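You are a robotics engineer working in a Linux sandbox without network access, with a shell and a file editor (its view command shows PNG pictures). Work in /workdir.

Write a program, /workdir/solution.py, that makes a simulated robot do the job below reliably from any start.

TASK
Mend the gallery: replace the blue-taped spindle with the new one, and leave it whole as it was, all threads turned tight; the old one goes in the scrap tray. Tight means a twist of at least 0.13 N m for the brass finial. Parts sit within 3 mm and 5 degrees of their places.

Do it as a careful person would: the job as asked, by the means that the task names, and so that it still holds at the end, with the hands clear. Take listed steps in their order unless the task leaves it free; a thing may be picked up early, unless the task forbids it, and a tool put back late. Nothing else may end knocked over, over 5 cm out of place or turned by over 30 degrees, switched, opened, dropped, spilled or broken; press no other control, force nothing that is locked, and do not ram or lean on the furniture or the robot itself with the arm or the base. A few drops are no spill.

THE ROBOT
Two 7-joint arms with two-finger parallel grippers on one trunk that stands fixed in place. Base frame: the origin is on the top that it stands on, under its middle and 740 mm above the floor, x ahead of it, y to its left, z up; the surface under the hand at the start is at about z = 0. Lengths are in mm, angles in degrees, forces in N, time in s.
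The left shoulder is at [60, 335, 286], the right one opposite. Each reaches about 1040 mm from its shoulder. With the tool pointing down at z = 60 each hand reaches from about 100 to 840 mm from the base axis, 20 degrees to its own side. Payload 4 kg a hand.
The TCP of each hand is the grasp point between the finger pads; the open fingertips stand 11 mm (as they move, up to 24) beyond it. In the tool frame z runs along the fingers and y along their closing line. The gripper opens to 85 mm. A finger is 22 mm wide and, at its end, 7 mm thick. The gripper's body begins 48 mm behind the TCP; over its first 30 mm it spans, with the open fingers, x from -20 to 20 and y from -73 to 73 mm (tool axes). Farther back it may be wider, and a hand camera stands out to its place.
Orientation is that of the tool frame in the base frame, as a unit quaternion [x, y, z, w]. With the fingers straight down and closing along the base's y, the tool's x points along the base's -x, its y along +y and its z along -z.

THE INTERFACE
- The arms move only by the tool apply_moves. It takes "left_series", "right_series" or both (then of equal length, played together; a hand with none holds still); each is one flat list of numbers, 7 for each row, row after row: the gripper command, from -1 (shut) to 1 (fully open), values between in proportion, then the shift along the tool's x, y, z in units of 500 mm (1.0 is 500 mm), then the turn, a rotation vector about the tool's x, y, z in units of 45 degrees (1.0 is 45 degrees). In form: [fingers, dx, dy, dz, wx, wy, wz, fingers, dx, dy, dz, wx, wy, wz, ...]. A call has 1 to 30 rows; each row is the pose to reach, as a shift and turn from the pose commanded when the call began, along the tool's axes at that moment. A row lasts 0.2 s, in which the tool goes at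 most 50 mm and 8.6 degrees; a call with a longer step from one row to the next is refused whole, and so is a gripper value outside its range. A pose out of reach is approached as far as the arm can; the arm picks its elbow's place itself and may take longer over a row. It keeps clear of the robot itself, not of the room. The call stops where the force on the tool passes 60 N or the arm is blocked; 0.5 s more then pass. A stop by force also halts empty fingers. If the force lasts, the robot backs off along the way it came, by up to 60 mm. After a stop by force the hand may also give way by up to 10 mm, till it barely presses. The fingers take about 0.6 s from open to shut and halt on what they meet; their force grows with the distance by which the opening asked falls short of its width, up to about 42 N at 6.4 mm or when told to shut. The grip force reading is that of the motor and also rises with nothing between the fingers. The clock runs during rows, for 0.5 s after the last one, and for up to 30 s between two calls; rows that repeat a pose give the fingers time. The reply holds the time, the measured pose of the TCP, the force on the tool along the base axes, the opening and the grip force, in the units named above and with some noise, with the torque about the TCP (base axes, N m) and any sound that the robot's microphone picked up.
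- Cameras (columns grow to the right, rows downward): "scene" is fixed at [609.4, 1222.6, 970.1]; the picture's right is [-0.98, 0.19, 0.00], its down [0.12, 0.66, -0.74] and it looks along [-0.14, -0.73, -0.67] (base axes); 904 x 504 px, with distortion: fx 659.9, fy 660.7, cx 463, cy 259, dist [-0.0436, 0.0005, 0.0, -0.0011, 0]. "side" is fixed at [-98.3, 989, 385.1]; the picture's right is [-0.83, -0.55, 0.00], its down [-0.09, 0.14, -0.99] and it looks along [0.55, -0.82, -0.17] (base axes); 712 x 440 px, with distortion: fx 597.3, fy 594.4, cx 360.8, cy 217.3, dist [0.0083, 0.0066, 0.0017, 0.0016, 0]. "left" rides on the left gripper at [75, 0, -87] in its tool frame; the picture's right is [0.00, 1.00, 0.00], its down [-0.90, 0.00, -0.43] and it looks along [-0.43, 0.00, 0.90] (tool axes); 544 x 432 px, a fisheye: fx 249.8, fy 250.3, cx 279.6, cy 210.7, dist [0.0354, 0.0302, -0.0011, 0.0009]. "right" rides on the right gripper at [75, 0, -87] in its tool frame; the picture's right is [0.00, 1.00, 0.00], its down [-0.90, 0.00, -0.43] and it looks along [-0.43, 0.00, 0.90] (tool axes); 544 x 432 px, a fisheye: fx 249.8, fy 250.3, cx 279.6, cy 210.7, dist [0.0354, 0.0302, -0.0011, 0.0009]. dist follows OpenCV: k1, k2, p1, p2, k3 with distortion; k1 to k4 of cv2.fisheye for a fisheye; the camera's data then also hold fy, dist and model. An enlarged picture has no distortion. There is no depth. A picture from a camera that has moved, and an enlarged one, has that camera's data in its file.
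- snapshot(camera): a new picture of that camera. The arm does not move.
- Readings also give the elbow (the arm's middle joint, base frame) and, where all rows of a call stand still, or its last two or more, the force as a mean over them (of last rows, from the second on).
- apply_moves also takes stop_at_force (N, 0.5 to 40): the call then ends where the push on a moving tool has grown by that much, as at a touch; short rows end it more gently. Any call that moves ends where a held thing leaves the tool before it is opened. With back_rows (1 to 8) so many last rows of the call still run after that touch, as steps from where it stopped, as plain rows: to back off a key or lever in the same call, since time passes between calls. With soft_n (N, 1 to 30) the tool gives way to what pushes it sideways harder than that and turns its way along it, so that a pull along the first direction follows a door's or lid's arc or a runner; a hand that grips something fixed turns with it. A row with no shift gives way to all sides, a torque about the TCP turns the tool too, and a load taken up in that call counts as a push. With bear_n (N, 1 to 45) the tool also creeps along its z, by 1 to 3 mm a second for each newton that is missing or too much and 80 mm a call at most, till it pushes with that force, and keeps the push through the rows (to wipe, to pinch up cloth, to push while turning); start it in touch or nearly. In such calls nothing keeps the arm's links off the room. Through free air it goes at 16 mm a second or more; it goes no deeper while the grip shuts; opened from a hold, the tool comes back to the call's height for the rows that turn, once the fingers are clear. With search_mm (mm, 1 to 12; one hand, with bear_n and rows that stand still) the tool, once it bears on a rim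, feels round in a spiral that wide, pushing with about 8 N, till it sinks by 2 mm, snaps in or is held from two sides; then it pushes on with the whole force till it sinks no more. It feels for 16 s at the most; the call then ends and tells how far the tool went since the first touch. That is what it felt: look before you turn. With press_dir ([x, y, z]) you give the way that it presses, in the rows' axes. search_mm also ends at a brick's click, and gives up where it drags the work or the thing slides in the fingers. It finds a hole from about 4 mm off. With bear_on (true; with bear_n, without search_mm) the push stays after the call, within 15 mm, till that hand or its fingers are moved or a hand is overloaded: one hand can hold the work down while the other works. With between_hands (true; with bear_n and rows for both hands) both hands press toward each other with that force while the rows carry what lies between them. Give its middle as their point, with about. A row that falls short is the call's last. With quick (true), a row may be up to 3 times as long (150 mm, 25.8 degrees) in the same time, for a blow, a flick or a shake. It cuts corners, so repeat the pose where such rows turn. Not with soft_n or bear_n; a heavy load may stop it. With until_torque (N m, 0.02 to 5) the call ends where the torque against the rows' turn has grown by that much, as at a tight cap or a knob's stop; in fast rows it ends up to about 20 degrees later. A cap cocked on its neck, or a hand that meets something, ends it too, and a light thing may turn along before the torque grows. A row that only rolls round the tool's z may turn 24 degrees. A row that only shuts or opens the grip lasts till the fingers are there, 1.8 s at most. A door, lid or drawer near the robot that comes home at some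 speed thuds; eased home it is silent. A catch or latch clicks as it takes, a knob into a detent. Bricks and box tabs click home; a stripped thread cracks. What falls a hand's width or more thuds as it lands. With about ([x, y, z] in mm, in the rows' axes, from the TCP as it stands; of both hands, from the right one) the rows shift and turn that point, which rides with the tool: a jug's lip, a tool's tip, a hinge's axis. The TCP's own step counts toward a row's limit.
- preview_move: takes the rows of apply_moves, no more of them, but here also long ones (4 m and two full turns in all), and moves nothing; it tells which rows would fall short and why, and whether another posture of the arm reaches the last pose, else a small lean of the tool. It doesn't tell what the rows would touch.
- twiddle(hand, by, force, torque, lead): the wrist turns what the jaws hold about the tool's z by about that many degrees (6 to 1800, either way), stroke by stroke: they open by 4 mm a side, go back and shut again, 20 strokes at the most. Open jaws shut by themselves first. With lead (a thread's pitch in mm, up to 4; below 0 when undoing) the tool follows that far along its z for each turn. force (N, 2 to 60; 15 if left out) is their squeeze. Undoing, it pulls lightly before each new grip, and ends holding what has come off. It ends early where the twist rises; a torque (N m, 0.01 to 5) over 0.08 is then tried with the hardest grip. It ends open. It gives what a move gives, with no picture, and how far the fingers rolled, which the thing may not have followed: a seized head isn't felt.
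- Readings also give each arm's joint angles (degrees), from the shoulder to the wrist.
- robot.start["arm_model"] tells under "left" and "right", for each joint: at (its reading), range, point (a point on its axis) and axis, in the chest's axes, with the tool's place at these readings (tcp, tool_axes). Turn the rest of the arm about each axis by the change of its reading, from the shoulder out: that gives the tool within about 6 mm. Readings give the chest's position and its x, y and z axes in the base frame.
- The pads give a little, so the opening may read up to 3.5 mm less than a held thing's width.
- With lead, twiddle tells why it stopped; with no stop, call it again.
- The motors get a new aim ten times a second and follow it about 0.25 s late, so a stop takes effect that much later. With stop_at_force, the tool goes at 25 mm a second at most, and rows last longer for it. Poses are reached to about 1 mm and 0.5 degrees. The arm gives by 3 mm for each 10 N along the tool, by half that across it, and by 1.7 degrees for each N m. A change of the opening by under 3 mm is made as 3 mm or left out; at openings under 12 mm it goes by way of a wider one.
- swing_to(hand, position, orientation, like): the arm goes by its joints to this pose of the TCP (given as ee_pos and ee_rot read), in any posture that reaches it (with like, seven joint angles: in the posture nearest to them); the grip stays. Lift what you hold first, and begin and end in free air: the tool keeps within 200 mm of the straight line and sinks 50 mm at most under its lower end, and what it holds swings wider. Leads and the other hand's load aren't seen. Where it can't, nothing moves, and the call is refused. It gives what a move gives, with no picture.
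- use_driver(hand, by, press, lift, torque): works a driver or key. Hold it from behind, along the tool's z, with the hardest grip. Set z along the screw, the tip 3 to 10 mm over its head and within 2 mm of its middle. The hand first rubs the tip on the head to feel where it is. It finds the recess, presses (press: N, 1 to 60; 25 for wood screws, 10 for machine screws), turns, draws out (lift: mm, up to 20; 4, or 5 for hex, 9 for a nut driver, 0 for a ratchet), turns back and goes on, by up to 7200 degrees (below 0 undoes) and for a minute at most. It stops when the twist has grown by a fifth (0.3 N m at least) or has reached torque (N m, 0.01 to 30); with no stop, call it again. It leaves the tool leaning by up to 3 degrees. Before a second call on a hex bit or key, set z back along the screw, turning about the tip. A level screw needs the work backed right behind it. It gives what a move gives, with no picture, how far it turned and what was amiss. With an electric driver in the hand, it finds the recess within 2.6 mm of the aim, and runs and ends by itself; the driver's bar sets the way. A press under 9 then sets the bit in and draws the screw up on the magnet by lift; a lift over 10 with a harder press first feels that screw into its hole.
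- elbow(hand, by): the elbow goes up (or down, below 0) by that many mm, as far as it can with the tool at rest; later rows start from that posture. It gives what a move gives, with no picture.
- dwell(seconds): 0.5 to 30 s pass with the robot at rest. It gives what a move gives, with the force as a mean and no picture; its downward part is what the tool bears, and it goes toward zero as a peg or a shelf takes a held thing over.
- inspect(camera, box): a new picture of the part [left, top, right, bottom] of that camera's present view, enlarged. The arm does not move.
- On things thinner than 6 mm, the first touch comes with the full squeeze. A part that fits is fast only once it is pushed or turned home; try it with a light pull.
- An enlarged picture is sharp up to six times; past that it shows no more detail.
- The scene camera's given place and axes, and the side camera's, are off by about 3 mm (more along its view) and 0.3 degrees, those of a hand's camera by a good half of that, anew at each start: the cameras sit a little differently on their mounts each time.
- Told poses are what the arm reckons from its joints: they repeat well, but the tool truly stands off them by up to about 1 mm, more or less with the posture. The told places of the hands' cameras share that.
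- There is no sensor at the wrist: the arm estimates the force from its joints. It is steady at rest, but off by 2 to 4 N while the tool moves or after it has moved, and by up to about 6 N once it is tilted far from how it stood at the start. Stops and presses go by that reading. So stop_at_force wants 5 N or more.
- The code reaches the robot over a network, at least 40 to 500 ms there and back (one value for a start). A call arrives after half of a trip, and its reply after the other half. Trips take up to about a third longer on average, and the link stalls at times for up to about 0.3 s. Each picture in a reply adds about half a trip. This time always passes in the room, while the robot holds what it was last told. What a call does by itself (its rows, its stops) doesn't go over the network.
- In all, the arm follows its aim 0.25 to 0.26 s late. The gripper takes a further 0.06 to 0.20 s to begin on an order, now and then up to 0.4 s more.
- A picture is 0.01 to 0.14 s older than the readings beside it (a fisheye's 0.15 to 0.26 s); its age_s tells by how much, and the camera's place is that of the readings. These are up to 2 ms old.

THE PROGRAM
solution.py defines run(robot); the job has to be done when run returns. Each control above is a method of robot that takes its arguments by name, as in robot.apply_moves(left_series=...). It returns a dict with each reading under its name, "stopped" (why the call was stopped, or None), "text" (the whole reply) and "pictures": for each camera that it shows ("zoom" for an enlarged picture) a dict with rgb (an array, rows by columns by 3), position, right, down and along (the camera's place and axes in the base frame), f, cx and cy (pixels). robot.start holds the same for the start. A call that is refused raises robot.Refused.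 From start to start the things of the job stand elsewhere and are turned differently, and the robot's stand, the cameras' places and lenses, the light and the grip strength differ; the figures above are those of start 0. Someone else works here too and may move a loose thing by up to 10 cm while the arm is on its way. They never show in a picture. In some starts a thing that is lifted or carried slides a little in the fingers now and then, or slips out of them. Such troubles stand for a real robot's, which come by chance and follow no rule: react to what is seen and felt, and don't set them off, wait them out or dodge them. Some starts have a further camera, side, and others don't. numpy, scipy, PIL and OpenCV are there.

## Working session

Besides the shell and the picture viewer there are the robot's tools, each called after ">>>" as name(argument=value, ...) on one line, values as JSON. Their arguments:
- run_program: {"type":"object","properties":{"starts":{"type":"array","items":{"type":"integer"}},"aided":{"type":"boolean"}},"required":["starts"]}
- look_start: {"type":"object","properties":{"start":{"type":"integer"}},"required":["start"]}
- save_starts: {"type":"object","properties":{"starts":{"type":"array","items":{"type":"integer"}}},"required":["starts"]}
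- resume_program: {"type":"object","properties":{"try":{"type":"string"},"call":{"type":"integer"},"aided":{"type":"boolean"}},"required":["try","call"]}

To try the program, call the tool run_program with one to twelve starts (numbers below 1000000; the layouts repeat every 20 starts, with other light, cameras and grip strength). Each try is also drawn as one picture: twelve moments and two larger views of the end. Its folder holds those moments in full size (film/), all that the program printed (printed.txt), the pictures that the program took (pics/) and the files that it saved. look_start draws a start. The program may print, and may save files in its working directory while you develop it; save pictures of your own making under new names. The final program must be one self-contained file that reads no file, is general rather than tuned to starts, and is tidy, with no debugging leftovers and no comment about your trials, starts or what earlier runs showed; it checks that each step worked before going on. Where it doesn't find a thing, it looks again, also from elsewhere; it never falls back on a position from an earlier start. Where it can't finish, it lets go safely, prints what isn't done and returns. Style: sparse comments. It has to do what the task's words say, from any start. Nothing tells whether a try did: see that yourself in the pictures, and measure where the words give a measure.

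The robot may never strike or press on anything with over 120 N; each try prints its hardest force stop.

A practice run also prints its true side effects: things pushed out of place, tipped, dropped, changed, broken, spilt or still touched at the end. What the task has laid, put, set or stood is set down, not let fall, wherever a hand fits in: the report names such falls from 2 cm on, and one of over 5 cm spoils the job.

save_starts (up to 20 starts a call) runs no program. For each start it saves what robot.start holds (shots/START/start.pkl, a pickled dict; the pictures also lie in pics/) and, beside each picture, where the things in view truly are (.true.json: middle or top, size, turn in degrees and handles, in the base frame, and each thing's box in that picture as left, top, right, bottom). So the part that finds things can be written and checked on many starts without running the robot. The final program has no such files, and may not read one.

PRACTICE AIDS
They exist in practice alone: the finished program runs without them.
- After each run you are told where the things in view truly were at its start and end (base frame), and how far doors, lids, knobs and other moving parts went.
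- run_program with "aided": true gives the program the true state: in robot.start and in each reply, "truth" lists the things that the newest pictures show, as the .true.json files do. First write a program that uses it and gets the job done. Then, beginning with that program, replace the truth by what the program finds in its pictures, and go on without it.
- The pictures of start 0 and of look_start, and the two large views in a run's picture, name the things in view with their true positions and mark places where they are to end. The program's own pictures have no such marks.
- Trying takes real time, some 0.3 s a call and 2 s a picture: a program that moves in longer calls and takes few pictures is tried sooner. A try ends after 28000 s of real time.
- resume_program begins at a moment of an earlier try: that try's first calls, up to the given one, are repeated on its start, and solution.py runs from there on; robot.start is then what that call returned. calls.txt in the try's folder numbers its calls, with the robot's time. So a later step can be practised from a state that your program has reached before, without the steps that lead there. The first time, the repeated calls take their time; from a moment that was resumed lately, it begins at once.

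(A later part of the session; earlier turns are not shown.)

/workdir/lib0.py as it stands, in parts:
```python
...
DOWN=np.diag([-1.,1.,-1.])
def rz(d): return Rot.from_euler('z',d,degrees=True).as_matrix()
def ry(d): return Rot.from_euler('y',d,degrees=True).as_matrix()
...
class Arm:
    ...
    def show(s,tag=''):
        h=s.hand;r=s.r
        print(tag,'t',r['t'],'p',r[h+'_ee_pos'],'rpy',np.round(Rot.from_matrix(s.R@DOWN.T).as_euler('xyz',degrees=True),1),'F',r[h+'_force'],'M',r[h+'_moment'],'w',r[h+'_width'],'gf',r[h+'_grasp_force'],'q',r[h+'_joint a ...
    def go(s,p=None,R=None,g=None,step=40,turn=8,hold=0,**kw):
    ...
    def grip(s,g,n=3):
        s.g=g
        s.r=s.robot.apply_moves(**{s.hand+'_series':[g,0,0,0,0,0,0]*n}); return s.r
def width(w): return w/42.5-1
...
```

>>> resume_program(try="003_start0", call=26, aided=true)

```text
start 0: the program ran to its end; ended at 363 s after 16 calls; force stops 0; side effects: gallery finial is still touched; picture: runs/004_start0/film.png
truly, at the start (base frame, mm): spindle middle [416.0, 390.0, 76.0], turned -180.0 degrees; spindle middle [372.0, 390.0, 76.0], turned -180.0 degrees; spindle middle [522.0, 302.0, 67.0], turned 144.0 degrees; spindle middle [284.0, 390.0, 76.0], turned -180.0 degrees; top rail middle [350.0, 390.0, 128.0], turned 180.0 degrees; brass finial middle [462.0, 390.0, 155.0], turned -180.0 degrees; brass finial middle [238.0, 390.0, 155.0], turned -180.0 degrees; blue-taped spindle middle [328.0, 390.0, 76.0], turned -180.0 degrees; scrap tray top [668.0, 390.0, 4.0], turned -179.0 degrees; broad diamond middle [375.0, 78.0, 10.0], turned -86.0 degrees; broad diamond middle [470.0, 30.0, 10.0], turned -99.0 degrees; broad diamond middle [280.0, 30.0, 10.0], turned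 -82.0 degrees; broad diamond middle [470.0, 125.0, 10.0], turned -83.0 degrees; parquetry leaflet middle [639.0, 10.0, 133.0], turned -90.0 degrees; broad diamond middle [280.0, 125.0, 10.0], turned -96.0 degrees; ten-sided frame middle [335.0, -150.0, 12.0], turned -90.0 degrees
truly, at the end (base frame, mm): spindle middle [416.0, 390.0, 76.0], turned -180.0 degrees; spindle middle [373.0, 390.0, 76.0], turned -180.0 degrees; spindle middle [522.0, 302.0, 67.0], turned 144.0 degrees; spindle middle [285.0, 390.0, 76.0], turned -179.0 degrees; top rail middle [350.0, 390.0, 128.0], turned -180.0 degrees; brass finial middle [462.0, 391.0, 172.0], turned -69.0 degrees; brass finial middle [238.0, 389.0, 155.0], turned -180.0 degrees; blue-taped spindle middle [329.0, 390.0, 76.0], turned -179.0 degrees; scrap tray top [668.0, 390.0, 4.0], turned -179.0 degrees; gallery base middle [350.0, 390.0, 77.0], turned -180.0 degrees; spindle block middle [522.0, 302.0, 11.0], turned 144.0 degrees; scrap tray middle [668.0, 390.0, 18.0], turned -179.0 degrees; broad diamond middle [470.0, 125.0, 10.0], turned -83.0 degrees; broad diamond middle [375.0, 78.0, 10.0], turned -86.0 degrees; broad diamond middle [470.0, 30.0, 10.0], turned -99.0 degrees; broad diamond middle [280.0, 30.0, 10.0], turned -82.0 degrees
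13.1, 23.9, 29.9, 107.1, -14.8, 52.7, -66.2] stop None
grip t 350.3 p [462.2, 390.4, 168.2] rpy [  0.1  -0.1 -90.1] F [0.2, -1.3, -0.1] M [-0.13, 0.04, -0.05] w 25.7 gf 20.0 q [13.1, 23.9, 29.9, 107.1, -14.8, 52.7, -66.2] stop None
pull t 351.8 p [462.4, 390.3, 169.4] rpy [  0.2  -0.1 -90.2] F [-0.2, -0.5, -2.7] M [-0.24, -0.08, -0.03] w 25.7 gf 20.2 q [13.1, 23.7, 29.9, 107.1, -14.8, 52.7, -66.2] stop None
   X ["left joints allow a turn about the tool's z of: [320.0, -150.0]"]
   T brass finial [462.0, 391.0, 162.0] -69.0 0 [142.0, 182.0]
   T brass finial [238.0, 389.0, 155.0] -180.0 0 [135.0, 175.0]
pull t 353.8 p [462.4, 390.1, 172.5] rpy [  0.1  -0.1 -90.2] F [-0.5, -0.6, -1.1] M [-0.08, -0.08, -0.26] w 25.7 gf 20.1 q [13.2, 23.6, 30.0, 106.7, -14.6, 53.4, -66.5] stop None
   X ["left joints allow a turn about the tool's z of: [320.0, -150.0]"]
   T brass finial [462.0, 391.0, 165.0] -69.0 0 [145.0, 185.0]
   T brass finial [238.0, 389.0, 155.0] -180.0 0 [135.0, 175.0]
pull t 355.8 p [462.6, 390.2, 174.0] rpy [  0.1  -0.1 -90.2] F [-0.6, -1.7, -1.8] M [0.08, -0.03, -0.21] w 25.7 gf 20.0 q [13.3, 23.4, 30.1, 106.5, -14.4, 53.7, -66.6] stop None
   X ["left joints allow a turn about the tool's z of: [320.0, -150.0]"]
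   T brass finial [462.0, 391.0, 167.0] -69.0 0 [147.0, 187.0]
   T brass finial [238.0, 389.0, 155.0] -180.0 0 [135.0, 175.0]
pull t 357.8 p [462.3, 390.1, 176.2] rpy [  0.1  -0.1 -90.2] F [-0.1, -0.5, -1.6] M [-0.06, -0.1, -0.17] w 25.7 gf 20.0 q [13.4, 23.2, 30.1, 106.4, -14.3, 54.0, -66.7] stop None
   X ["left joints allow a turn about the tool's z of: [320.0, -150.0]"]
   T brass finial [462.0, 391.0, 169.0] -69.0 0 [149.0, 189.0]
   T brass finial [238.0, 389.0, 155.0] -180.0 0 [135.0, 175.0]
pull t 359.8 p [462.4, 390.2, 177.9] rpy [  0.1  -0.1 -90.2] F [-0.3, 0.7, -1.9] M [-0.16, -0.08, -0.11] w 25.7 gf 19.8 q [13.4, 23.1, 30.2, 106.2, -14.2, 54.3, -66.8] stop None
   X ["left joints allow a turn about the tool's z of: [320.0, -150.0]"]
   T brass finial [462.0, 391.0, 170.0] -69.0 0 [150.0, 191.0]
   T brass finial [238.0, 389.0, 155.0] -180.0 0 [135.0, 175.0]
pull t 361.7 p [462.3, 390.3, 179.7] rpy [  0.1  -0.1 -90.2] F [0.6, 0.3, -0.9] M [-0.09, 0.16, -0.22] w 25.7 gf 19.7 q [13.5, 22.9, 30.2, 106.1, -14.1, 54.6, -66.9] stop None
   X ["left joints allow a turn about the tool's z of: [320.0, -140.0]"]
   T brass finial [462.0, 391.0, 172.0] -69.0 0 [152.0, 192.0]
   T brass finial [238.0, 389.0, 155.0] -180.0 0 [135.0, 175.0]
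```

```bash
cd /workdir; cat $(ls -d runs/* | tail -1)/printed.txt | cut -c1-250
```

```text
 t 347.0 p [461.8, 390.5, 167.3] rpy [  0.1  -0.1 -90. ] F [-0.4, -1.2, -0.2] M [-0.13, 0.02, 0.06] w 50.0 gf 0.1 q [13.0, 24.0, 29.8, 107.2, -15.0, 52.5, -66.1] stop None
 t 348.0 p [462.0, 390.4, 168.1] rpy [  0.1  -0.1 -90.1] F [-0.1, -2.0, 0.6] M [0.0, 0.06, 0.01] w 50.0 gf 0.1 q [13.1, 23.9, 29.9, 107.1, -14.8, 52.7, -66.2] stop None
grip t 350.3 p [462.2, 390.4, 168.2] rpy [  0.1  -0.1 -90.1] F [0.2, -1.3, -0.1] M [-0.13, 0.04, -0.05] w 25.7 gf 20.0 q [13.1, 23.9, 29.9, 107.1, -14.8, 52.7, -66.2] stop None
pull t 351.8 p [462.4, 390.3, 169.4] rpy [  0.2  -0.1 -90.2] F [-0.2, -0.5, -2.7] M [-0.24, -0.08, -0.03] w 25.7 gf 20.2 q [13.1, 23.7, 29.9, 107.1, -14.8, 52.7, -66.2] stop None
   X ["left joints allow a turn about the tool's z of: [320.0, -150.0]"]
   T brass finial [462.0, 391.0, 162.0] -69.0 0 [142.0, 182.0]
   T brass finial [238.0, 389.0, 155.0] -180.0 0 [135.0, 175.0]
pull t 353.8 p [462.4, 390.1, 172.5] rpy [  0.1  -0.1 -90.2] F [-0.5, -0.6, -1.1] M [-0.08, -0.08, -0.26] w 25.7 gf 20.1 q [13.2, 23.6, 30.0, 106.7, -14.6, 53.4, -66.5] stop None
   X ["left joints allow a turn about the tool's z of: [320.0, -150.0]"]
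   T brass finial [462.0, 391.0, 165.0] -69.0 0 [145.0, 185.0]
   T brass finial [238.0, 389.0, 155.0] -180.0 0 [135.0, 175.0]
pull t 355.8 p [462.6, 390.2, 174.0] rpy [  0.1  -0.1 -90.2] F [-0.6, -1.7, -1.8] M [0.08, -0.03, -0.21] w 25.7 gf 20.0 q [13.3, 23.4, 30.1, 106.5, -14.4, 53.7, -66.6] stop None
   X ["left joints allow a turn about the tool's z of: [320.0, -150.0]"]
   T brass finial [462.0, 391.0, 167.0] -69.0 0 [147.0, 187.0]
   T brass finial [238.0, 389.0, 155.0] -180.0 0 [135.0, 175.0]
pull t 357.8 p [462.3, 390.1, 176.2] rpy [  0.1  -0.1 -90.2] F [-0.1, -0.5, -1.6] M [-0.06, -0.1, -0.17] w 25.7 gf 20.0 q [13.4, 23.2, 30.1, 106.4, -14.3, 54.0, -66.7] stop None
   X ["left joints allow a turn about the tool's z of: [320.0, -150.0]"]
   T brass finial [462.0, 391.0, 169.0] -69.0 0 [149.0, 189.0]
   T brass finial [238.0, 389.0, 155.0] -180.0 0 [135.0, 175.0]
pull t 359.8 p [462.4, 390.2, 177.9] rpy [  0.1  -0.1 -90.2] F [-0.3, 0.7, -1.9] M [-0.16, -0.08, -0.11] w 25.7 gf 19.8 q [13.4, 23.1, 30.2, 106.2, -14.2, 54.3, -66.8] stop None
   X ["left joints allow a turn about the tool's z of: [320.0, -150.0]"]
   T brass finial [462.0, 391.0, 170.0] -69.0 0 [150.0, 191.0]
   T brass finial [238.0, 389.0, 155.0] -180.0 0 [135.0, 175.0]
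pull t 361.7 p [462.3, 390.3, 179.7] rpy [  0.1  -0.1 -90.2] F [0.6, 0.3, -0.9] M [-0.09, 0.16, -0.22] w 25.7 gf 19.7 q [13.5, 22.9, 30.2, 106.1, -14.1, 54.6, -66.9] stop None
   X ["left joints allow a turn about the tool's z of: [320.0, -140.0]"]
   T brass finial [462.0, 391.0, 172.0] -69.0 0 [152.0, 192.0]
   T brass finial [238.0, 389.0, 155.0] -180.0 0 [135.0, 175.0]
```

```bash
cd /workdir; cat > body.py <<'E'
def extra(r):
    return [l for l in r['text'].split('\n') if not l.startswith(('left_','right_','chest','t:'))]
def prev(A,poses):
    p0,R0=A.p,A.R; rows=[]
    for p,R in poses:
        rows+=[0.,*(R0.T@(np.array(p)-p0)/500),*(Rot.from_matrix(R0.T@R).as_rotvec(degrees=True)/45)]
    try:
        r=A.robot.preview_move(**{A.hand+'_series':[float(v) for v in rows]})
        return r['text'][:330].replace('\n',' | ')
    except A.robot.Refused as e: return 'REF '+str(e)
def run(robot):
    L=Arm(robot,'left'); Rr=Arm(robot,'right')
    L.go([350,400,300],rz(-120)@DOWN); L.go([300,400,300],rz(180)@DOWN); L.show()
    for xy in [(238,290),(188,290),(188,340),(188,390),(188,440)]:
        for z in (162,170):
            print(xy,z,prev(L,[([*xy,240],rz(180)@DOWN),([*xy,z],rz(180)@DOWN)]))
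    for t in (4,8):
      for xy in [(188,290),(188,340),(188,390)]:
        print('tilt',t,xy,prev(L,[([*xy,240],ry(t)@rz(180)@DOWN),([*xy,166],ry(t)@rz(180)@DOWN)]))
    L.go([450,600,350]); L.show()
    Rr.r=L.r
    Rr.go([300,150,300],rz(120)@DOWN); Rr.show()
    for xy in [(238,290),(188,290),(188,340),(188,390),(350,290),(300,340),(350,390)]:
        print('R',xy,prev(Rr,[([*xy,220],rz(170)@DOWN),([*xy,164],rz(170)@DOWN)]))
E
cat lib0.py body.py > solution.py
```

```text
(no output)
```

>>> run_program(starts=[5])

```text
start 5: the program ran to its end; ended at 18 s after 27 calls; force stops 0; side effects: none; picture: runs/005_start5/film.png
truly, at the start (base frame, mm): spindle middle [366.0, 290.0, 76.0], turned -180.0 degrees; spindle middle [322.0, 290.0, 76.0], turned -180.0 degrees; spindle middle [511.0, 226.0, 67.0], turned 168.0 degrees; spindle middle [234.0, 290.0, 76.0], turned -180.0 degrees; top rail middle [300.0, 290.0, 128.0], turned 180.0 degrees; brass finial middle [412.0, 290.0, 155.0], turned -180.0 degrees; brass finial middle [188.0, 290.0, 155.0], turned -180.0 degrees; blue-taped spindle middle [278.0, 290.0, 76.0], turned -180.0 degrees; scrap tray top [621.0, 266.0, 4.0], turned -178.0 degrees; gallery base middle [300.0, 290.0, 77.0], turned -180.0 degrees; broad diamond middle [420.0, 25.0, 10.0], turned -83.0 degrees; broad diamond middle [325.0, -22.0, 10.0], turned -86.0 degrees; broad diamond middle [420.0, -70.0, 10.0], turned -99.0 degrees; parquetry leaflet middle [589.0, -90.0, 133.0], turned -90.0 degrees; broad diamond middle [230.0, 25.0, 10.0], turned -96.0 degrees; spindle block middle [511.0, 226.0, 11.0], turned 168.0 degrees
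truly, at the end (base frame, mm): spindle middle [366.0, 290.0, 76.0], turned -180.0 degrees; spindle middle [322.0, 290.0, 76.0], turned -180.0 degrees; spindle middle [511.0, 226.0, 67.0], turned 168.0 degrees; spindle middle [234.0, 290.0, 76.0], turned -180.0 degrees; top rail middle [300.0, 290.0, 128.0], turned 180.0 degrees; brass finial middle [412.0, 290.0, 155.0], turned -180.0 degrees; brass finial middle [188.0, 290.0, 155.0], turned -180.0 degrees; blue-taped spindle middle [278.0, 290.0, 76.0], turned -180.0 degrees; scrap tray top [621.0, 266.0, 4.0], turned -178.0 degrees; gallery base middle [300.0, 290.0, 77.0], turned -180.0 degrees; broad diamond middle [230.0, 25.0, 10.0], turned -96.0 degrees; broad diamond middle [420.0, 25.0, 10.0], turned -83.0 degrees; broad diamond middle [325.0, -22.0, 10.0], turned -86.0 degrees; spindle block middle [511.0, 226.0, 11.0], turned 168.0 degrees; broad diamond middle [230.0, -70.0, 10.0], turned -82.0 degrees; broad diamond middle [420.0, -70.0, 10.0], turned -99.0 degrees
0) 170 left hand would fall short: row 2 (row 2: joint 4 at its end (1 is at the shoulder); short by 6.0 mm and 0.0 degrees; no clear posture reaches the last pose from here; it does with the tool turned by [15.0, 0.0, 0.0] degrees about the base axes)
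(188, 390) 162 every row is in reach
(188, 390) 170 every row is in reach
(188, 440) 162 every row is in reach
(188, 440) 170 every row is in reach
tilt 4 (188, 290) every row is in reach
tilt 4 (188, 340) every row is in reach
tilt 4 (188, 390) every row is in reach
tilt 8 (188, 290) every row is in reach
tilt 8 (188, 340) every row is in reach
tilt 8 (188, 390) every row is in reach
 t 12.0 p [451.3, 599.4, 349.1] rpy [ 1.000e-01 -0.000e+00 -1.797e+02] F [0.6, -0.8, 1.1] M [0.11, 0.1, 0.06] w 85.3 gf 0.1 q [-69.4, 37.9, -71.9, 68.8, 35.9, 96.1, 5.9] stop None
 t 15.9 p [311.4, 133.9, 309.4] rpy [ 1.000e-01 -2.000e-01  1.001e+02] F [-0.1, -0.2, 2.3] M [0.08, 0.09, 0.0] w 85.3 gf 0.0 q [33.4, 65.2, -109.9, 63.3, 74.5, 117.4, 175.3] stop None
R (238, 290) right hand would fall short: row 1, 2 (row 1: joint 6, 7 at its end (1 is at the shoulder); short by 193.0 mm and 69.0 degrees; another posture of the arm reaches the last pose)
R (188, 290) right hand would fall short: row 1, 2 (row 1: joint 6, 7 at its end (1 is at the shoulder); short by 215.0 mm and 69.0 degrees; another posture of the arm reaches the last pose)
R (188, 340) right hand would fall short: row 1, 2 (row 1: joint 6, 7 at its end (1 is at the shoulder); short by 254.0 mm and 69.0 degrees; another posture of the arm reaches the last pose)
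R (188, 390) right hand would fall short: row 1, 2 (row 1: joint 6, 7 at its end (1 is at the shoulder); short by 295.0 mm and 69.0 degrees; no clear posture reaches the last pose from here; it does with the tool turned by [15.0, -3.0, 0.0] degrees about the base axes)
R (350, 290) right hand would fall short: row 1, 2 (row 1: joint 6, 7 at its end (1 is at the shoulder); short by 183.0 mm and 69.0 degrees; another posture of the arm reaches the last pose)
R (300, 340) right hand would fall short: row 1, 2 (row 1: joint 6, 7 at its end (1 is at the shoulder); short by 224.0 mm and 69.0 degrees; another posture of the arm reaches the last pose)
R (350, 390) right hand would fall short: row 1, 2 (row 1: joint 6, 7 at its end (1 is at the shoulder); short by 273.0 mm and 70.0 degrees; no clear posture reaches the last pose from here; it does with the tool turned by [30.0, -5.0, 0.0] degrees about the base axes)
```

```bash
cd /workdir; cat $(ls -d runs/* | tail -1)/printed.txt | cut -c1-400
```

```text
 t 6.0 p [299.7, 400.0, 300.0] rpy [   0.     0.2 -179.5] F [-0.2, -0.7, 0.9] M [0.08, 0.05, -0.04] w 85.3 gf 0.0 q [-109.1, 21.0, -113.5, 113.0, 19.8, 76.3, -11.0] stop None
(238, 290) 162 every row is in reach
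(238, 290) 170 every row is in reach
(188, 290) 162 left hand would fall short: row 2 (row 2: joint 4 at its end (1 is at the shoulder); short by 10.0 mm and 0.0 degrees; no clear posture reaches the last pose from here; it does with the tool turned by [15.0, 0.0, 0.0] degrees about the base axes)
(188, 290) 170 every row is in reach
(188, 340) 162 left hand would fall short: row 2 (row 2: joint 4 at its end (1 is at the shoulder); short by 11.0 mm and 0.0 degrees; no clear posture reaches the last pose from here; it does with the tool turned by [-15.0, 0.0, 0.0] degrees about the base axes)
(188, 340) 170 left hand would fall short: row 2 (row 2: joint 4 at its end (1 is at the shoulder); short by 6.0 mm and 0.0 degrees; no clear posture reaches the last pose from here; it does with the tool turned by [15.0, 0.0, 0.0] degrees about the base axes)
(188, 390) 162 every row is in reach
(188, 390) 170 every row is in reach
(188, 440) 162 every row is in reach
(188, 440) 170 every row is in reach
tilt 4 (188, 290) every row is in reach
tilt 4 (188, 340) every row is in reach
tilt 4 (188, 390) every row is in reach
tilt 8 (188, 290) every row is in reach
tilt 8 (188, 340) every row is in reach
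tilt 8 (188, 390) every row is in reach
 t 12.0 p [451.3, 599.4, 349.1] rpy [ 1.000e-01 -0.000e+00 -1.797e+02] F [0.6, -0.8, 1.1] M [0.11, 0.1, 0.06] w 85.3 gf 0.1 q [-69.4, 37.9, -71.9, 68.8, 35.9, 96.1, 5.9] stop None
 t 15.9 p [311.4, 133.9, 309.4] rpy [ 1.000e-01 -2.000e-01  1.001e+02] F [-0.1, -0.2, 2.3] M [0.08, 0.09, 0.0] w 85.3 gf 0.0 q [33.4, 65.2, -109.9, 63.3, 74.5, 117.4, 175.3] stop None
R (238, 290) right hand would fall short: row 1, 2 (row 1: joint 6, 7 at its end (1 is at the shoulder); short by 193.0 mm and 69.0 degrees; another posture of the arm reaches the last pose)
R (188, 290) right hand would fall short: row 1, 2 (row 1: joint 6, 7 at its end (1 is at the shoulder); short by 215.0 mm and 69.0 degrees; another posture of the arm reaches the last pose)
R (188, 340) right hand would fall short: row 1, 2 (row 1: joint 6, 7 at its end (1 is at the shoulder); short by 254.0 mm and 69.0 degrees; another posture of the arm reaches the last pose)
R (188, 390) right hand would fall short: row 1, 2 (row 1: joint 6, 7 at its end (1 is at the shoulder); short by 295.0 mm and 69.0 degrees; no clear posture reaches the last pose from here; it does with the tool turned by [15.0, -3.0, 0.0] degrees about the base axes)
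R (350, 290) right hand would fall short: row 1, 2 (row 1: joint 6, 7 at its end (1 is at the shoulder); short by 183.0 mm and 69.0 degrees; another posture of the arm reaches the last pose)
R (300, 340) right hand would fall short: row 1, 2 (row 1: joint 6, 7 at its end (1 is at the shoulder); short by 224.0 mm and 69.0 degrees; another posture of the arm reaches the last pose)
R (350, 390) right hand would fall short: row 1, 2 (row 1: joint 6, 7 at its end (1 is at the shoulder); short by 273.0 mm and 70.0 degrees; no clear posture reaches the last pose from here; it does with the tool turned by [30.0, -5.0, 0.0] degrees about the base axes)
```

```bash
cd /workdir; cat >> lib0.py <<'E'
def tr(robot,names=('finial',),cam='side'):
    r=robot.snapshot(camera=cam)
    for t in r['truth']:
        if any(n in t['name'] for n in names): print('   T',t['name'],t.get('centre'),t['yaw'],t.get('tilt'),t.get('foot_top_z'))
    return r
def extra(r):
    print('   X',[l for l in r['text'].split('\n') if not l.startswith(('left_','right_','chest','t:'))])
def rows(A,rs,**kw):
    flat=[]
    for g,d,w in rs: flat+=[g,*(np.array(d)/500),*(np.array(w)/45)]
    A.g=rs[-1][0]
    A.r=A.robot.apply_moves(**{A.hand+'_series':[float(v) for v in flat]},**kw); return A.r
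def roll(A,deg,g=None,first=(),last=(),**kw):
    g=A.g if g is None else g
    n=math.ceil(abs(deg)/23.5)
    return rows(A,[(f,[0,0,0],[0,0,0]) for f in first]+[(g,[0,0,0],[0,0,deg*i/n]) for i in range(1,n+1)]+[(f,[0,0,0],[0,0,deg]) for f in last],**kw)
E
cat > body.py <<'E'
def run(robot):
    L=Arm(robot,'left')
    R=rz(-140)@DOWN
    L.go([462,390,230],R,g=width(36)); L.show()
    roll(L,-(L.r['left_joint angles'][6]+150)*-1); L.show()
    R=L.R
    yaw=Rot.from_matrix(R@DOWN.T).as_euler('xyz',degrees=True)[2]; R=rz(yaw)@DOWN
    L.go([462,390,173],R,step=15); L.go([462,390,173],R); L.show(); extra(L.r)
    G=width(21); O=width(35)
    L.grip(G,1); L.show('grip')
    for i in range(3):
        L.r=robot.dwell(seconds=1); L.show('dwell')
    for i in range(5):
        rows(L,[(G,[0,0,0],[0,0,-3])]*4); L.show('small')
    tr(robot)
    roll(L,-285); L.show('turned'); tr(robot)
    for k in range(8):
        roll(L,300,g=O,first=[O]); L.show('back')
        L.go([462,390,173.3+0.83*(k+1)],R); L.show('pos')
        roll(L,-300,g=G,first=[G]); L.show('turned'); extra(L.r); tr(robot)
    L.go(L.p+[0,0,10],step=3); L.show(); tr(robot)
E
cat lib0.py body.py > solution.py
```

```text
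(no output)
```

>>> run_program(starts=[0], aided=true)

```text
start 0: the program ran to its end; ended at 129 s after 50 calls; force stops 0; side effects: gallery finial is still touched; picture: runs/006_start0/film.png
truly, at the start (base frame, mm): spindle middle [416.0, 390.0, 76.0], turned -180.0 degrees; spindle middle [372.0, 390.0, 76.0], turned -180.0 degrees; spindle middle [522.0, 302.0, 67.0], turned 144.0 degrees; spindle middle [284.0, 390.0, 76.0], turned -180.0 degrees; top rail middle [350.0, 390.0, 128.0], turned 180.0 degrees; brass finial middle [462.0, 390.0, 155.0], turned -180.0 degrees; brass finial middle [238.0, 390.0, 155.0], turned -180.0 degrees; blue-taped spindle middle [328.0, 390.0, 76.0], turned -180.0 degrees; scrap tray top [668.0, 390.0, 4.0], turned -179.0 degrees; broad diamond middle [375.0, 78.0, 10.0], turned -86.0 degrees; broad diamond middle [470.0, 30.0, 10.0], turned -99.0 degrees; broad diamond middle [280.0, 30.0, 10.0], turned -82.0 degrees; broad diamond middle [470.0, 125.0, 10.0], turned -83.0 degrees; parquetry leaflet middle [639.0, 10.0, 133.0], turned -90.0 degrees; broad diamond middle [280.0, 125.0, 10.0], turned -96.0 degrees; ten-sided frame middle [335.0, -150.0, 12.0], turned -90.0 degrees
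truly, at the end (base frame, mm): spindle middle [415.0, 390.0, 76.0], turned -180.0 degrees; spindle middle [372.0, 390.0, 76.0], turned -180.0 degrees; spindle middle [522.0, 302.0, 67.0], turned 144.0 degrees; spindle middle [284.0, 389.0, 76.0], turned -180.0 degrees; top rail middle [349.0, 389.0, 128.0], turned -180.0 degrees; brass finial middle [462.0, 390.0, 171.0], turned -2.0 degrees; brass finial middle [237.0, 389.0, 155.0], turned -180.0 degrees; blue-taped spindle middle [328.0, 389.0, 76.0], turned -180.0 degrees; scrap tray top [668.0, 390.0, 4.0], turned -179.0 degrees; gallery base middle [349.0, 389.0, 77.0], turned -180.0 degrees; spindle block middle [522.0, 302.0, 11.0], turned 144.0 degrees; scrap tray middle [668.0, 390.0, 18.0], turned -179.0 degrees; broad diamond middle [470.0, 125.0, 10.0], turned -83.0 degrees; broad diamond middle [375.0, 78.0, 10.0], turned -86.0 degrees; broad diamond middle [470.0, 30.0, 10.0], turned -99.0 degrees; broad diamond middle [280.0, 30.0, 10.0], turned -82.0 degrees
461.7, 389.4, 177.7] rpy [-1.000e-01 -2.000e-01  1.003e+02] F [-1.1, -0.4, 0.5] M [-0.24, 0.03, -0.19] w 35.6 gf 0.0 q [-54.6, 55.2, -88.7, 103.9, 56.4, 81.2, 33.6] stop None
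pos t 96.6 p [461.3, 389.5, 177.5] rpy [ -0.   -0.3 100.6] F [-0.5, -1.1, 0.8] M [-0.19, 0.03, -0.05] w 35.6 gf 0.0 q [-54.5, 55.2, -88.5, 103.9, 56.3, 81.2, 33.3] stop None
turned t 102.1 p [461.6, 389.9, 178.8] rpy [ 0.3 -0.1 40.6] F [-1.0, -0.1, 2.3] M [-0.15, -0.16, -0.11] w 25.7 gf 22.8 q [42.0, 52.8, 93.3, 106.9, -53.2, 82.2, -157.0] stop None
   X ["left joints allow a turn about the tool's z of: [360.0, 0.0]"]
   T brass finial [461.0, 389.0, 161.0] 118.0 0 [141.0, 181.0]
   T brass finial [237.0, 389.0, 155.0] -180.0 0 [135.0, 175.0]
back t 107.7 p [461.6, 389.8, 178.3] rpy [1.000e-01 2.000e-01 1.006e+02] F [-0.7, -0.6, 0.1] M [-0.02, -0.07, 0.0] w 35.6 gf 0.0 q [-54.8, 56.8, -90.4, 103.7, 57.3, 82.7, 32.5] stop None
pos t 108.7 p [461.8, 390.5, 179.0] rpy [  0.   -0.4 100.3] F [-1.4, -0.6, -0.5] M [-0.23, -0.32, -0.08] w 35.6 gf 0.1 q [-54.5, 56.5, -90.1, 103.6, 57.4, 83.0, 32.7] stop None
turned t 113.9 p [461.9, 390.0, 178.9] rpy [ 0.3  0.  40.6] F [-1.3, -2.0, 2.8] M [0.02, 0.06, -0.11] w 25.7 gf 22.7 q [41.9, 52.8, 93.2, 106.8, -53.0, 82.2, -157.3] stop None
   X ["left joints allow a turn about the tool's z of: [360.0, 0.0]"]
   T brass finial [461.0, 390.0, 161.0] 59.0 0 [141.0, 181.0]
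   T brass finial [237.0, 389.0, 155.0] -180.0 0 [135.0, 175.0]
back t 119.5 p [462.8, 390.1, 179.2] rpy [  0.2  -0.1 100. ] F [-1.8, -2.4, 0.2] M [0.19, -0.14, -0.03] w 35.6 gf 0.2 q [-54.4, 56.6, -90.1, 103.2, 57.2, 83.1, 33.3] stop None
pos t 120.6 p [461.2, 389.8, 179.4] rpy [-1.000e-01 -1.000e-01  1.007e+02] F [-0.3, -0.7, 0.9] M [-0.01, -0.04, -0.13] w 35.6 gf 0.1 q [-54.7, 56.2, -90.1, 103.8, 57.1, 82.5, 32.4] stop None
turned t 125.8 p [461.7, 389.7, 179.7] rpy [ 0.2 -0.2 40.6] F [-0.8, -0.3, -0.2] M [-0.1, -0.08, -0.09] w 25.7 gf 23.8 q [42.1, 53.5, 94.2, 107.0, -53.7, 83.0, -156.6] stop None
   X ["left joints allow a turn about the tool's z of: [360.0, 0.0]"]
   T brass finial [462.0, 390.0, 161.0] -2.0 0 [141.0, 181.0]
   T brass finial [237.0, 389.0, 155.0] -180.0 0 [135.0, 175.0]
 t 128.0 p [461.6, 389.8, 189.5] rpy [ 0.2 -0.3 40.5] F [-0.1, -0.4, -1.8] M [-0.21, -0.22, -0.06] w 25.7 gf 23.7 q [42.5, 52.7, 95.0, 106.1, -52.6, 83.9, -157.2] stop None
   T brass finial [462.0, 390.0, 171.0] -2.0 0 [151.0, 191.0]
   T brass finial [237.0, 389.0, 155.0] -180.0 0 [135.0, 175.0]
```

```bash
cd /workdir; cat $(ls -d runs/* | tail -1)/printed.txt | grep -v "finial .23" | cut -c1-220
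```

```text
 t 4.3 p [461.8, 389.4, 229.8] rpy [  -0.2   -0.2 -140.4] F [-0.3, 0.1, 0.3] M [-0.23, -0.16, -0.05] w 36.5 gf 0.1 q [-6.8, 17.9, 2.4, 99.9, -0.8, 62.5, -30.2] stop None
 t 6.9 p [462.5, 390.7, 229.9] rpy [1.000e-01 1.000e-01 1.003e+02] F [-1.3, 0.4, 0.5] M [-0.36, -0.35, -0.16] w 36.5 gf 0.1 q [-55.9, 45.1, -84.7, 98.3, 45.5, 80.3, 43.5] stop None
 t 9.5 p [462.2, 390.7, 172.9] rpy [ -0.4  -0.2 100.4] F [-0.4, -0.7, 0.7] M [-0.23, -0.12, -0.05] w 36.5 gf 0.0 q [-54.3, 48.5, -80.2, 104.6, 50.9, 73.0, 39.1] stop None
   X ["left joints allow a turn about the tool's z of: [160.0, -310.0]"]
grip t 10.8 p [462.2, 390.3, 172.6] rpy [-3.000e-01 -1.000e-01  1.004e+02] F [-0.3, -0.8, 0.6] M [-0.15, -0.13, -0.01] w 25.7 gf 22.6 q [-54.2, 48.6, -80.1, 104.5, 50.9, 73.0, 39.1] stop None
dwell t 12.7 p [462.2, 390.3, 172.6] rpy [-3.000e-01 -1.000e-01  1.004e+02] F [-0.3, -0.8, 0.9] M [-0.15, -0.12, -0.03] w 25.7 gf 22.7 q [-54.2, 48.6, -80.1, 104.5, 50.9, 73.0, 39.1] stop None
dwell t 14.6 p [462.2, 390.3, 172.6] rpy [-3.000e-01 -1.000e-01  1.004e+02] F [-0.4, -0.7, 0.7] M [-0.17, -0.15, -0.01] w 25.7 gf 22.3 q [-54.2, 48.6, -80.1, 104.5, 50.9, 73.0, 39.1] stop None
dwell t 16.4 p [462.2, 390.3, 172.6] rpy [-3.000e-01 -1.000e-01  1.004e+02] F [-0.2, -0.8, 0.8] M [-0.17, -0.1, -0.03] w 25.7 gf 23.1 q [-54.2, 48.6, -80.2, 104.5, 50.9, 73.0, 39.1] stop None
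small t 18.1 p [462.2, 390.4, 172.6] rpy [-3.000e-01 -1.000e-01  1.033e+02] F [-0.1, -2.4, 0.3] M [0.16, -0.04, -0.12] w 25.7 gf 22.5 q [-54.1, 48.1, -79.4, 104.5, 50.3, 72.5, 36.7] stop None
small t 19.7 p [462.2, 390.3, 172.6] rpy [-3.00e-01 -1.00e-01  1.06e+02] F [-0.9, -1.0, -0.3] M [0.04, -0.11, -0.18] w 25.7 gf 22.6 q [-54.0, 47.5, -78.8, 104.5, 49.8, 71.9, 34.4] stop None
small t 21.4 p [462.1, 390.3, 172.6] rpy [-3.000e-01 -1.000e-01  1.092e+02] F [-0.8, -0.3, 1.2] M [-0.21, -0.02, -0.02] w 25.7 gf 22.8 q [-53.9, 46.9, -78.0, 104.5, 49.2, 71.3, 31.8] stop None
small t 23.1 p [462.1, 390.4, 172.6] rpy [-3.000e-01 -1.000e-01  1.122e+02] F [-0.7, -2.0, 1.7] M [0.2, 0.01, -0.13] w 25.7 gf 22.7 q [-53.7, 46.3, -77.2, 104.5, 48.6, 70.8, 29.4] stop None
small t 24.7 p [462.1, 390.3, 172.7] rpy [-4.000e-01 -1.000e-01  1.151e+02] F [-0.7, -0.2, -0.7] M [-0.06, -0.11, -0.02] w 25.7 gf 23.0 q [-53.6, 45.8, -76.5, 104.5, 48.0, 70.2, 27.1] stop None
   T brass finial [462.0, 390.0, 155.0] -165.0 0 [135.0, 175.0]
turned t 29.8 p [462.5, 389.6, 173.4] rpy [ 0.1 -0.5 40.1] F [-0.5, -1.1, 0.3] M [-0.08, -0.15, -0.09] w 25.7 gf 23.0 q [42.1, 53.3, 93.1, 107.8, -54.0, 81.5, -156.0] stop None
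   T brass finial [462.0, 390.0, 156.0] 120.0 0 [136.0, 176.0]
back t 35.4 p [462.6, 390.4, 173.3] rpy [ -0.5   0.2 100. ] F [-1.0, -0.8, 0.0] M [-0.05, -0.26, -0.14] w 35.6 gf 0.0 q [-55.0, 56.5, -89.5, 104.6, 57.8, 81.2, 32.9] stop None
pos t 36.5 p [461.3, 390.2, 173.8] rpy [ 1.000e-01 -2.000e-01  1.003e+02] F [0.3, -0.9, 1.3] M [-0.13, -0.04, -0.08] w 35.6 gf 0.1 q [-54.6, 56.4, -89.2, 104.1, 57.3, 81.8, 32.9] stop None
turned t 41.8 p [461.7, 389.5, 174.2] rpy [ 0.2 -0.2 40.7] F [-0.2, -0.3, 2.7] M [-0.3, 0.21, -0.16] w 25.7 gf 23.3 q [42.0, 52.4, 92.2, 107.5, -53.1, 80.9, -157.4] stop None
   X ["left joints allow a turn about the tool's z of: [360.0, 0.0]"]
   T brass finial [461.0, 389.0, 157.0] 60.0 0 [137.0, 177.0]
back t 47.4 p [462.0, 389.7, 173.9] rpy [ 1.000e-01 -2.000e-01  1.001e+02] F [-0.4, -0.3, 0.3] M [-0.15, -0.04, -0.07] w 35.6 gf 0.1 q [-54.2, 59.1, -92.0, 103.9, 59.3, 84.9, 31.2] stop None
pos t 48.5 p [461.9, 389.7, 174.6] rpy [-1.000e-01 -2.000e-01  1.009e+02] F [-1.0, -0.4, 0.4] M [-0.05, -0.09, -0.13] w 35.6 gf 0.0 q [-54.3, 58.7, -92.0, 104.1, 59.3, 84.5, 30.3] stop None
turned t 53.9 p [462.0, 390.2, 175.1] rpy [ 0.1 -0.1 40.7] F [-0.9, -0.8, 1.8] M [0.14, 0.08, 0.05] w 25.7 gf 22.7 q [41.8, 53.4, 93.3, 107.3, -53.8, 82.2, -156.7] stop None
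   X ["left joints allow a turn about the tool's z of: [360.0, 0.0]"]
   T brass finial [462.0, 390.0, 157.0] -1.0 0 [137.0, 177.0]
back t 59.5 p [461.6, 390.5, 174.7] rpy [-1.000e-01 -1.000e-01  1.004e+02] F [-0.6, -0.4, -0.9] M [-0.04, -0.13, -0.02] w 35.6 gf 0.0 q [-54.8, 56.7, -89.7, 104.2, 57.6, 82.0, 32.7] stop None
pos t 60.6 p [461.8, 390.0, 175.7] rpy [ 1.000e-01 -1.000e-01  1.007e+02] F [-0.9, -0.1, 0.1] M [-0.15, -0.23, -0.09] w 35.6 gf 0.0 q [-54.6, 56.5, -89.6, 104.0, 57.4, 82.1, 32.4] stop None
turned t 66.0 p [462.0, 389.4, 176.5] rpy [ 0.2 -0.2 40.9] F [-1.2, -0.1, 0.8] M [-0.18, 0.04, -0.18] w 25.7 gf 22.2 q [42.1, 53.2, 93.4, 107.3, -53.7, 82.1, -157.1] stop None
   X ["left joints allow a turn about the tool's z of: [360.0, 0.0]"]
   T brass finial [462.0, 389.0, 158.0] -61.0 0 [138.0, 178.0]
back t 71.7 p [462.5, 390.5, 176.4] rpy [1.000e-01 1.000e-01 1.004e+02] F [-0.2, -0.7, 0.0] M [-0.03, -0.19, -0.01] w 35.6 gf 0.0 q [-54.8, 56.7, -89.8, 103.7, 57.3, 82.3, 32.9] stop None
pos t 72.8 p [461.2, 389.2, 175.9] rpy [  0.3  -0.  100.6] F [-1.3, -0.6, 1.3] M [-0.07, -0.08, -0.26] w 35.6 gf 0.0 q [-54.6, 56.5, -89.7, 103.9, 57.1, 82.3, 32.6] stop None
turned t 78.1 p [461.7, 389.2, 177.0] rpy [ 0.1 -0.  40.9] F [-2.7, -0.1, 3.0] M [-0.22, -0.06, -0.13] w 25.7 gf 23.4 q [42.1, 53.0, 93.3, 107.2, -53.5, 82.0, -157.1] stop None
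   X ["left joints allow a turn about the tool's z of: [360.0, 0.0]"]
   T brass finial [462.0, 390.0, 159.0] -121.0 0 [139.0, 179.0]
back t 83.6 p [461.9, 389.9, 176.3] rpy [-1.000e-01  2.000e-01  1.003e+02] F [-0.3, -0.1, 0.0] M [-0.25, 0.01, -0.11] w 35.6 gf 0.1 q [-54.9, 56.7, -90.0, 104.0, 57.5, 82.2, 32.8] stop None
pos t 84.7 p [461.3, 389.6, 177.2] rpy [  0.2  -0.4 100.5] F [-0.8, -0.5, 0.7] M [-0.23, 0.0, -0.1] w 35.6 gf 0.1 q [-54.3, 56.3, -89.6, 103.7, 57.2, 82.6, 32.4] stop None
turned t 90.0 p [461.2, 388.9, 177.9] rpy [ 0.3 -0.2 40.6] F [-3.0, -0.5, 1.8] M [-0.23, -0.41, -0.12] w 25.7 gf 22.6 q [42.3, 53.0, 93.5, 107.2, -53.3, 82.1, -157.0] stop None
   X ["left joints allow a turn about the tool's z of: [360.0, 0.0]"]
   T brass finial [461.0, 389.0, 160.0] 178.0 0 [140.0, 180.0]
back t 95.6 p [461.7, 389.4, 177.7] rpy [-1.000e-01 -2.000e-01  1.003e+02] F [-1.1, -0.4, 0.5] M [-0.24, 0.03, -0.19] w 35.6 gf 0.0 q [-54.6, 55.2, -88.7, 103.9, 56.4, 81.2, 33.6] stop None
pos t 96.6 p [461.3, 389.5, 177.5] rpy [ -0.   -0.3 100.6] F [-0.5, -1.1, 0.8] M [-0.19, 0.03, -0.05] w 35.6 gf 0.0 q [-54.5, 55.2, -88.5, 103.9, 56.3, 81.2, 33.3] stop None
turned t 102.1 p [461.6, 389.9, 178.8] rpy [ 0.3 -0.1 40.6] F [-1.0, -0.1, 2.3] M [-0.15, -0.16, -0.11] w 25.7 gf 22.8 q [42.0, 52.8, 93.3, 106.9, -53.2, 82.2, -157.0] stop None
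   X ["left joints allow a turn about the tool's z of: [360.0, 0.0]"]
   T brass finial [461.0, 389.0, 161.0] 118.0 0 [141.0, 181.0]
back t 107.7 p [461.6, 389.8, 178.3] rpy [1.000e-01 2.000e-01 1.006e+02] F [-0.7, -0.6, 0.1] M [-0.02, -0.07, 0.0] w 35.6 gf 0.0 q [-54.8, 56.8, -90.4, 103.7, 57.3, 82.7, 32.5] stop None
pos t 108.7 p [461.8, 390.5, 179.0] rpy [  0.   -0.4 100.3] F [-1.4, -0.6, -0.5] M [-0.23, -0.32, -0.08] w 35.6 gf 0.1 q [-54.5, 56.5, -90.1, 103.6, 57.4, 83.0, 32.7] stop None
turned t 113.9 p [461.9, 390.0, 178.9] rpy [ 0.3  0.  40.6] F [-1.3, -2.0, 2.8] M [0.02, 0.06, -0.11] w 25.7 gf 22.7 q [41.9, 52.8, 93.2, 106.8, -53.0, 82.2, -157.3] stop None
   X ["left joints allow a turn about the tool's z of: [360.0, 0.0]"]
   T brass finial [461.0, 390.0, 161.0] 59.0 0 [141.0, 181.0]
back t 119.5 p [462.8, 390.1, 179.2] rpy [  0.2  -0.1 100. ] F [-1.8, -2.4, 0.2] M [0.19, -0.14, -0.03] w 35.6 gf 0.2 q [-54.4, 56.6, -90.1, 103.2, 57.2, 83.1, 33.3] stop None
pos t 120.6 p [461.2, 389.8, 179.4] rpy [-1.000e-01 -1.000e-01  1.007e+02] F [-0.3, -0.7, 0.9] M [-0.01, -0.04, -0.13] w 35.6 gf 0.1 q [-54.7, 56.2, -90.1, 103.8, 57.1, 82.5, 32.4] stop None
turned t 125.8 p [461.7, 389.7, 179.7] rpy [ 0.2 -0.2 40.6] F [-0.8, -0.3, -0.2] M [-0.1, -0.08, -0.09] w 25.7 gf 23.8 q [42.1, 53.5, 94.2, 107.0, -53.7, 83.0, -156.6] stop None
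   X ["left joints allow a turn about the tool's z of: [360.0, 0.0]"]
   T brass finial [462.0, 390.0, 161.0] -2.0 0 [141.0, 181.0]
 t 128.0 p [461.6, 389.8, 189.5] rpy [ 0.2 -0.3 40.5] F [-0.1, -0.4, -1.8] M [-0.21, -0.22, -0.06] w 25.7 gf 23.7 q [42.5, 52.7, 95.0, 106.1, -52.6, 83.9, -157.2] stop None
   T brass finial [462.0, 390.0, 171.0] -2.0 0 [151.0, 191.0]
```

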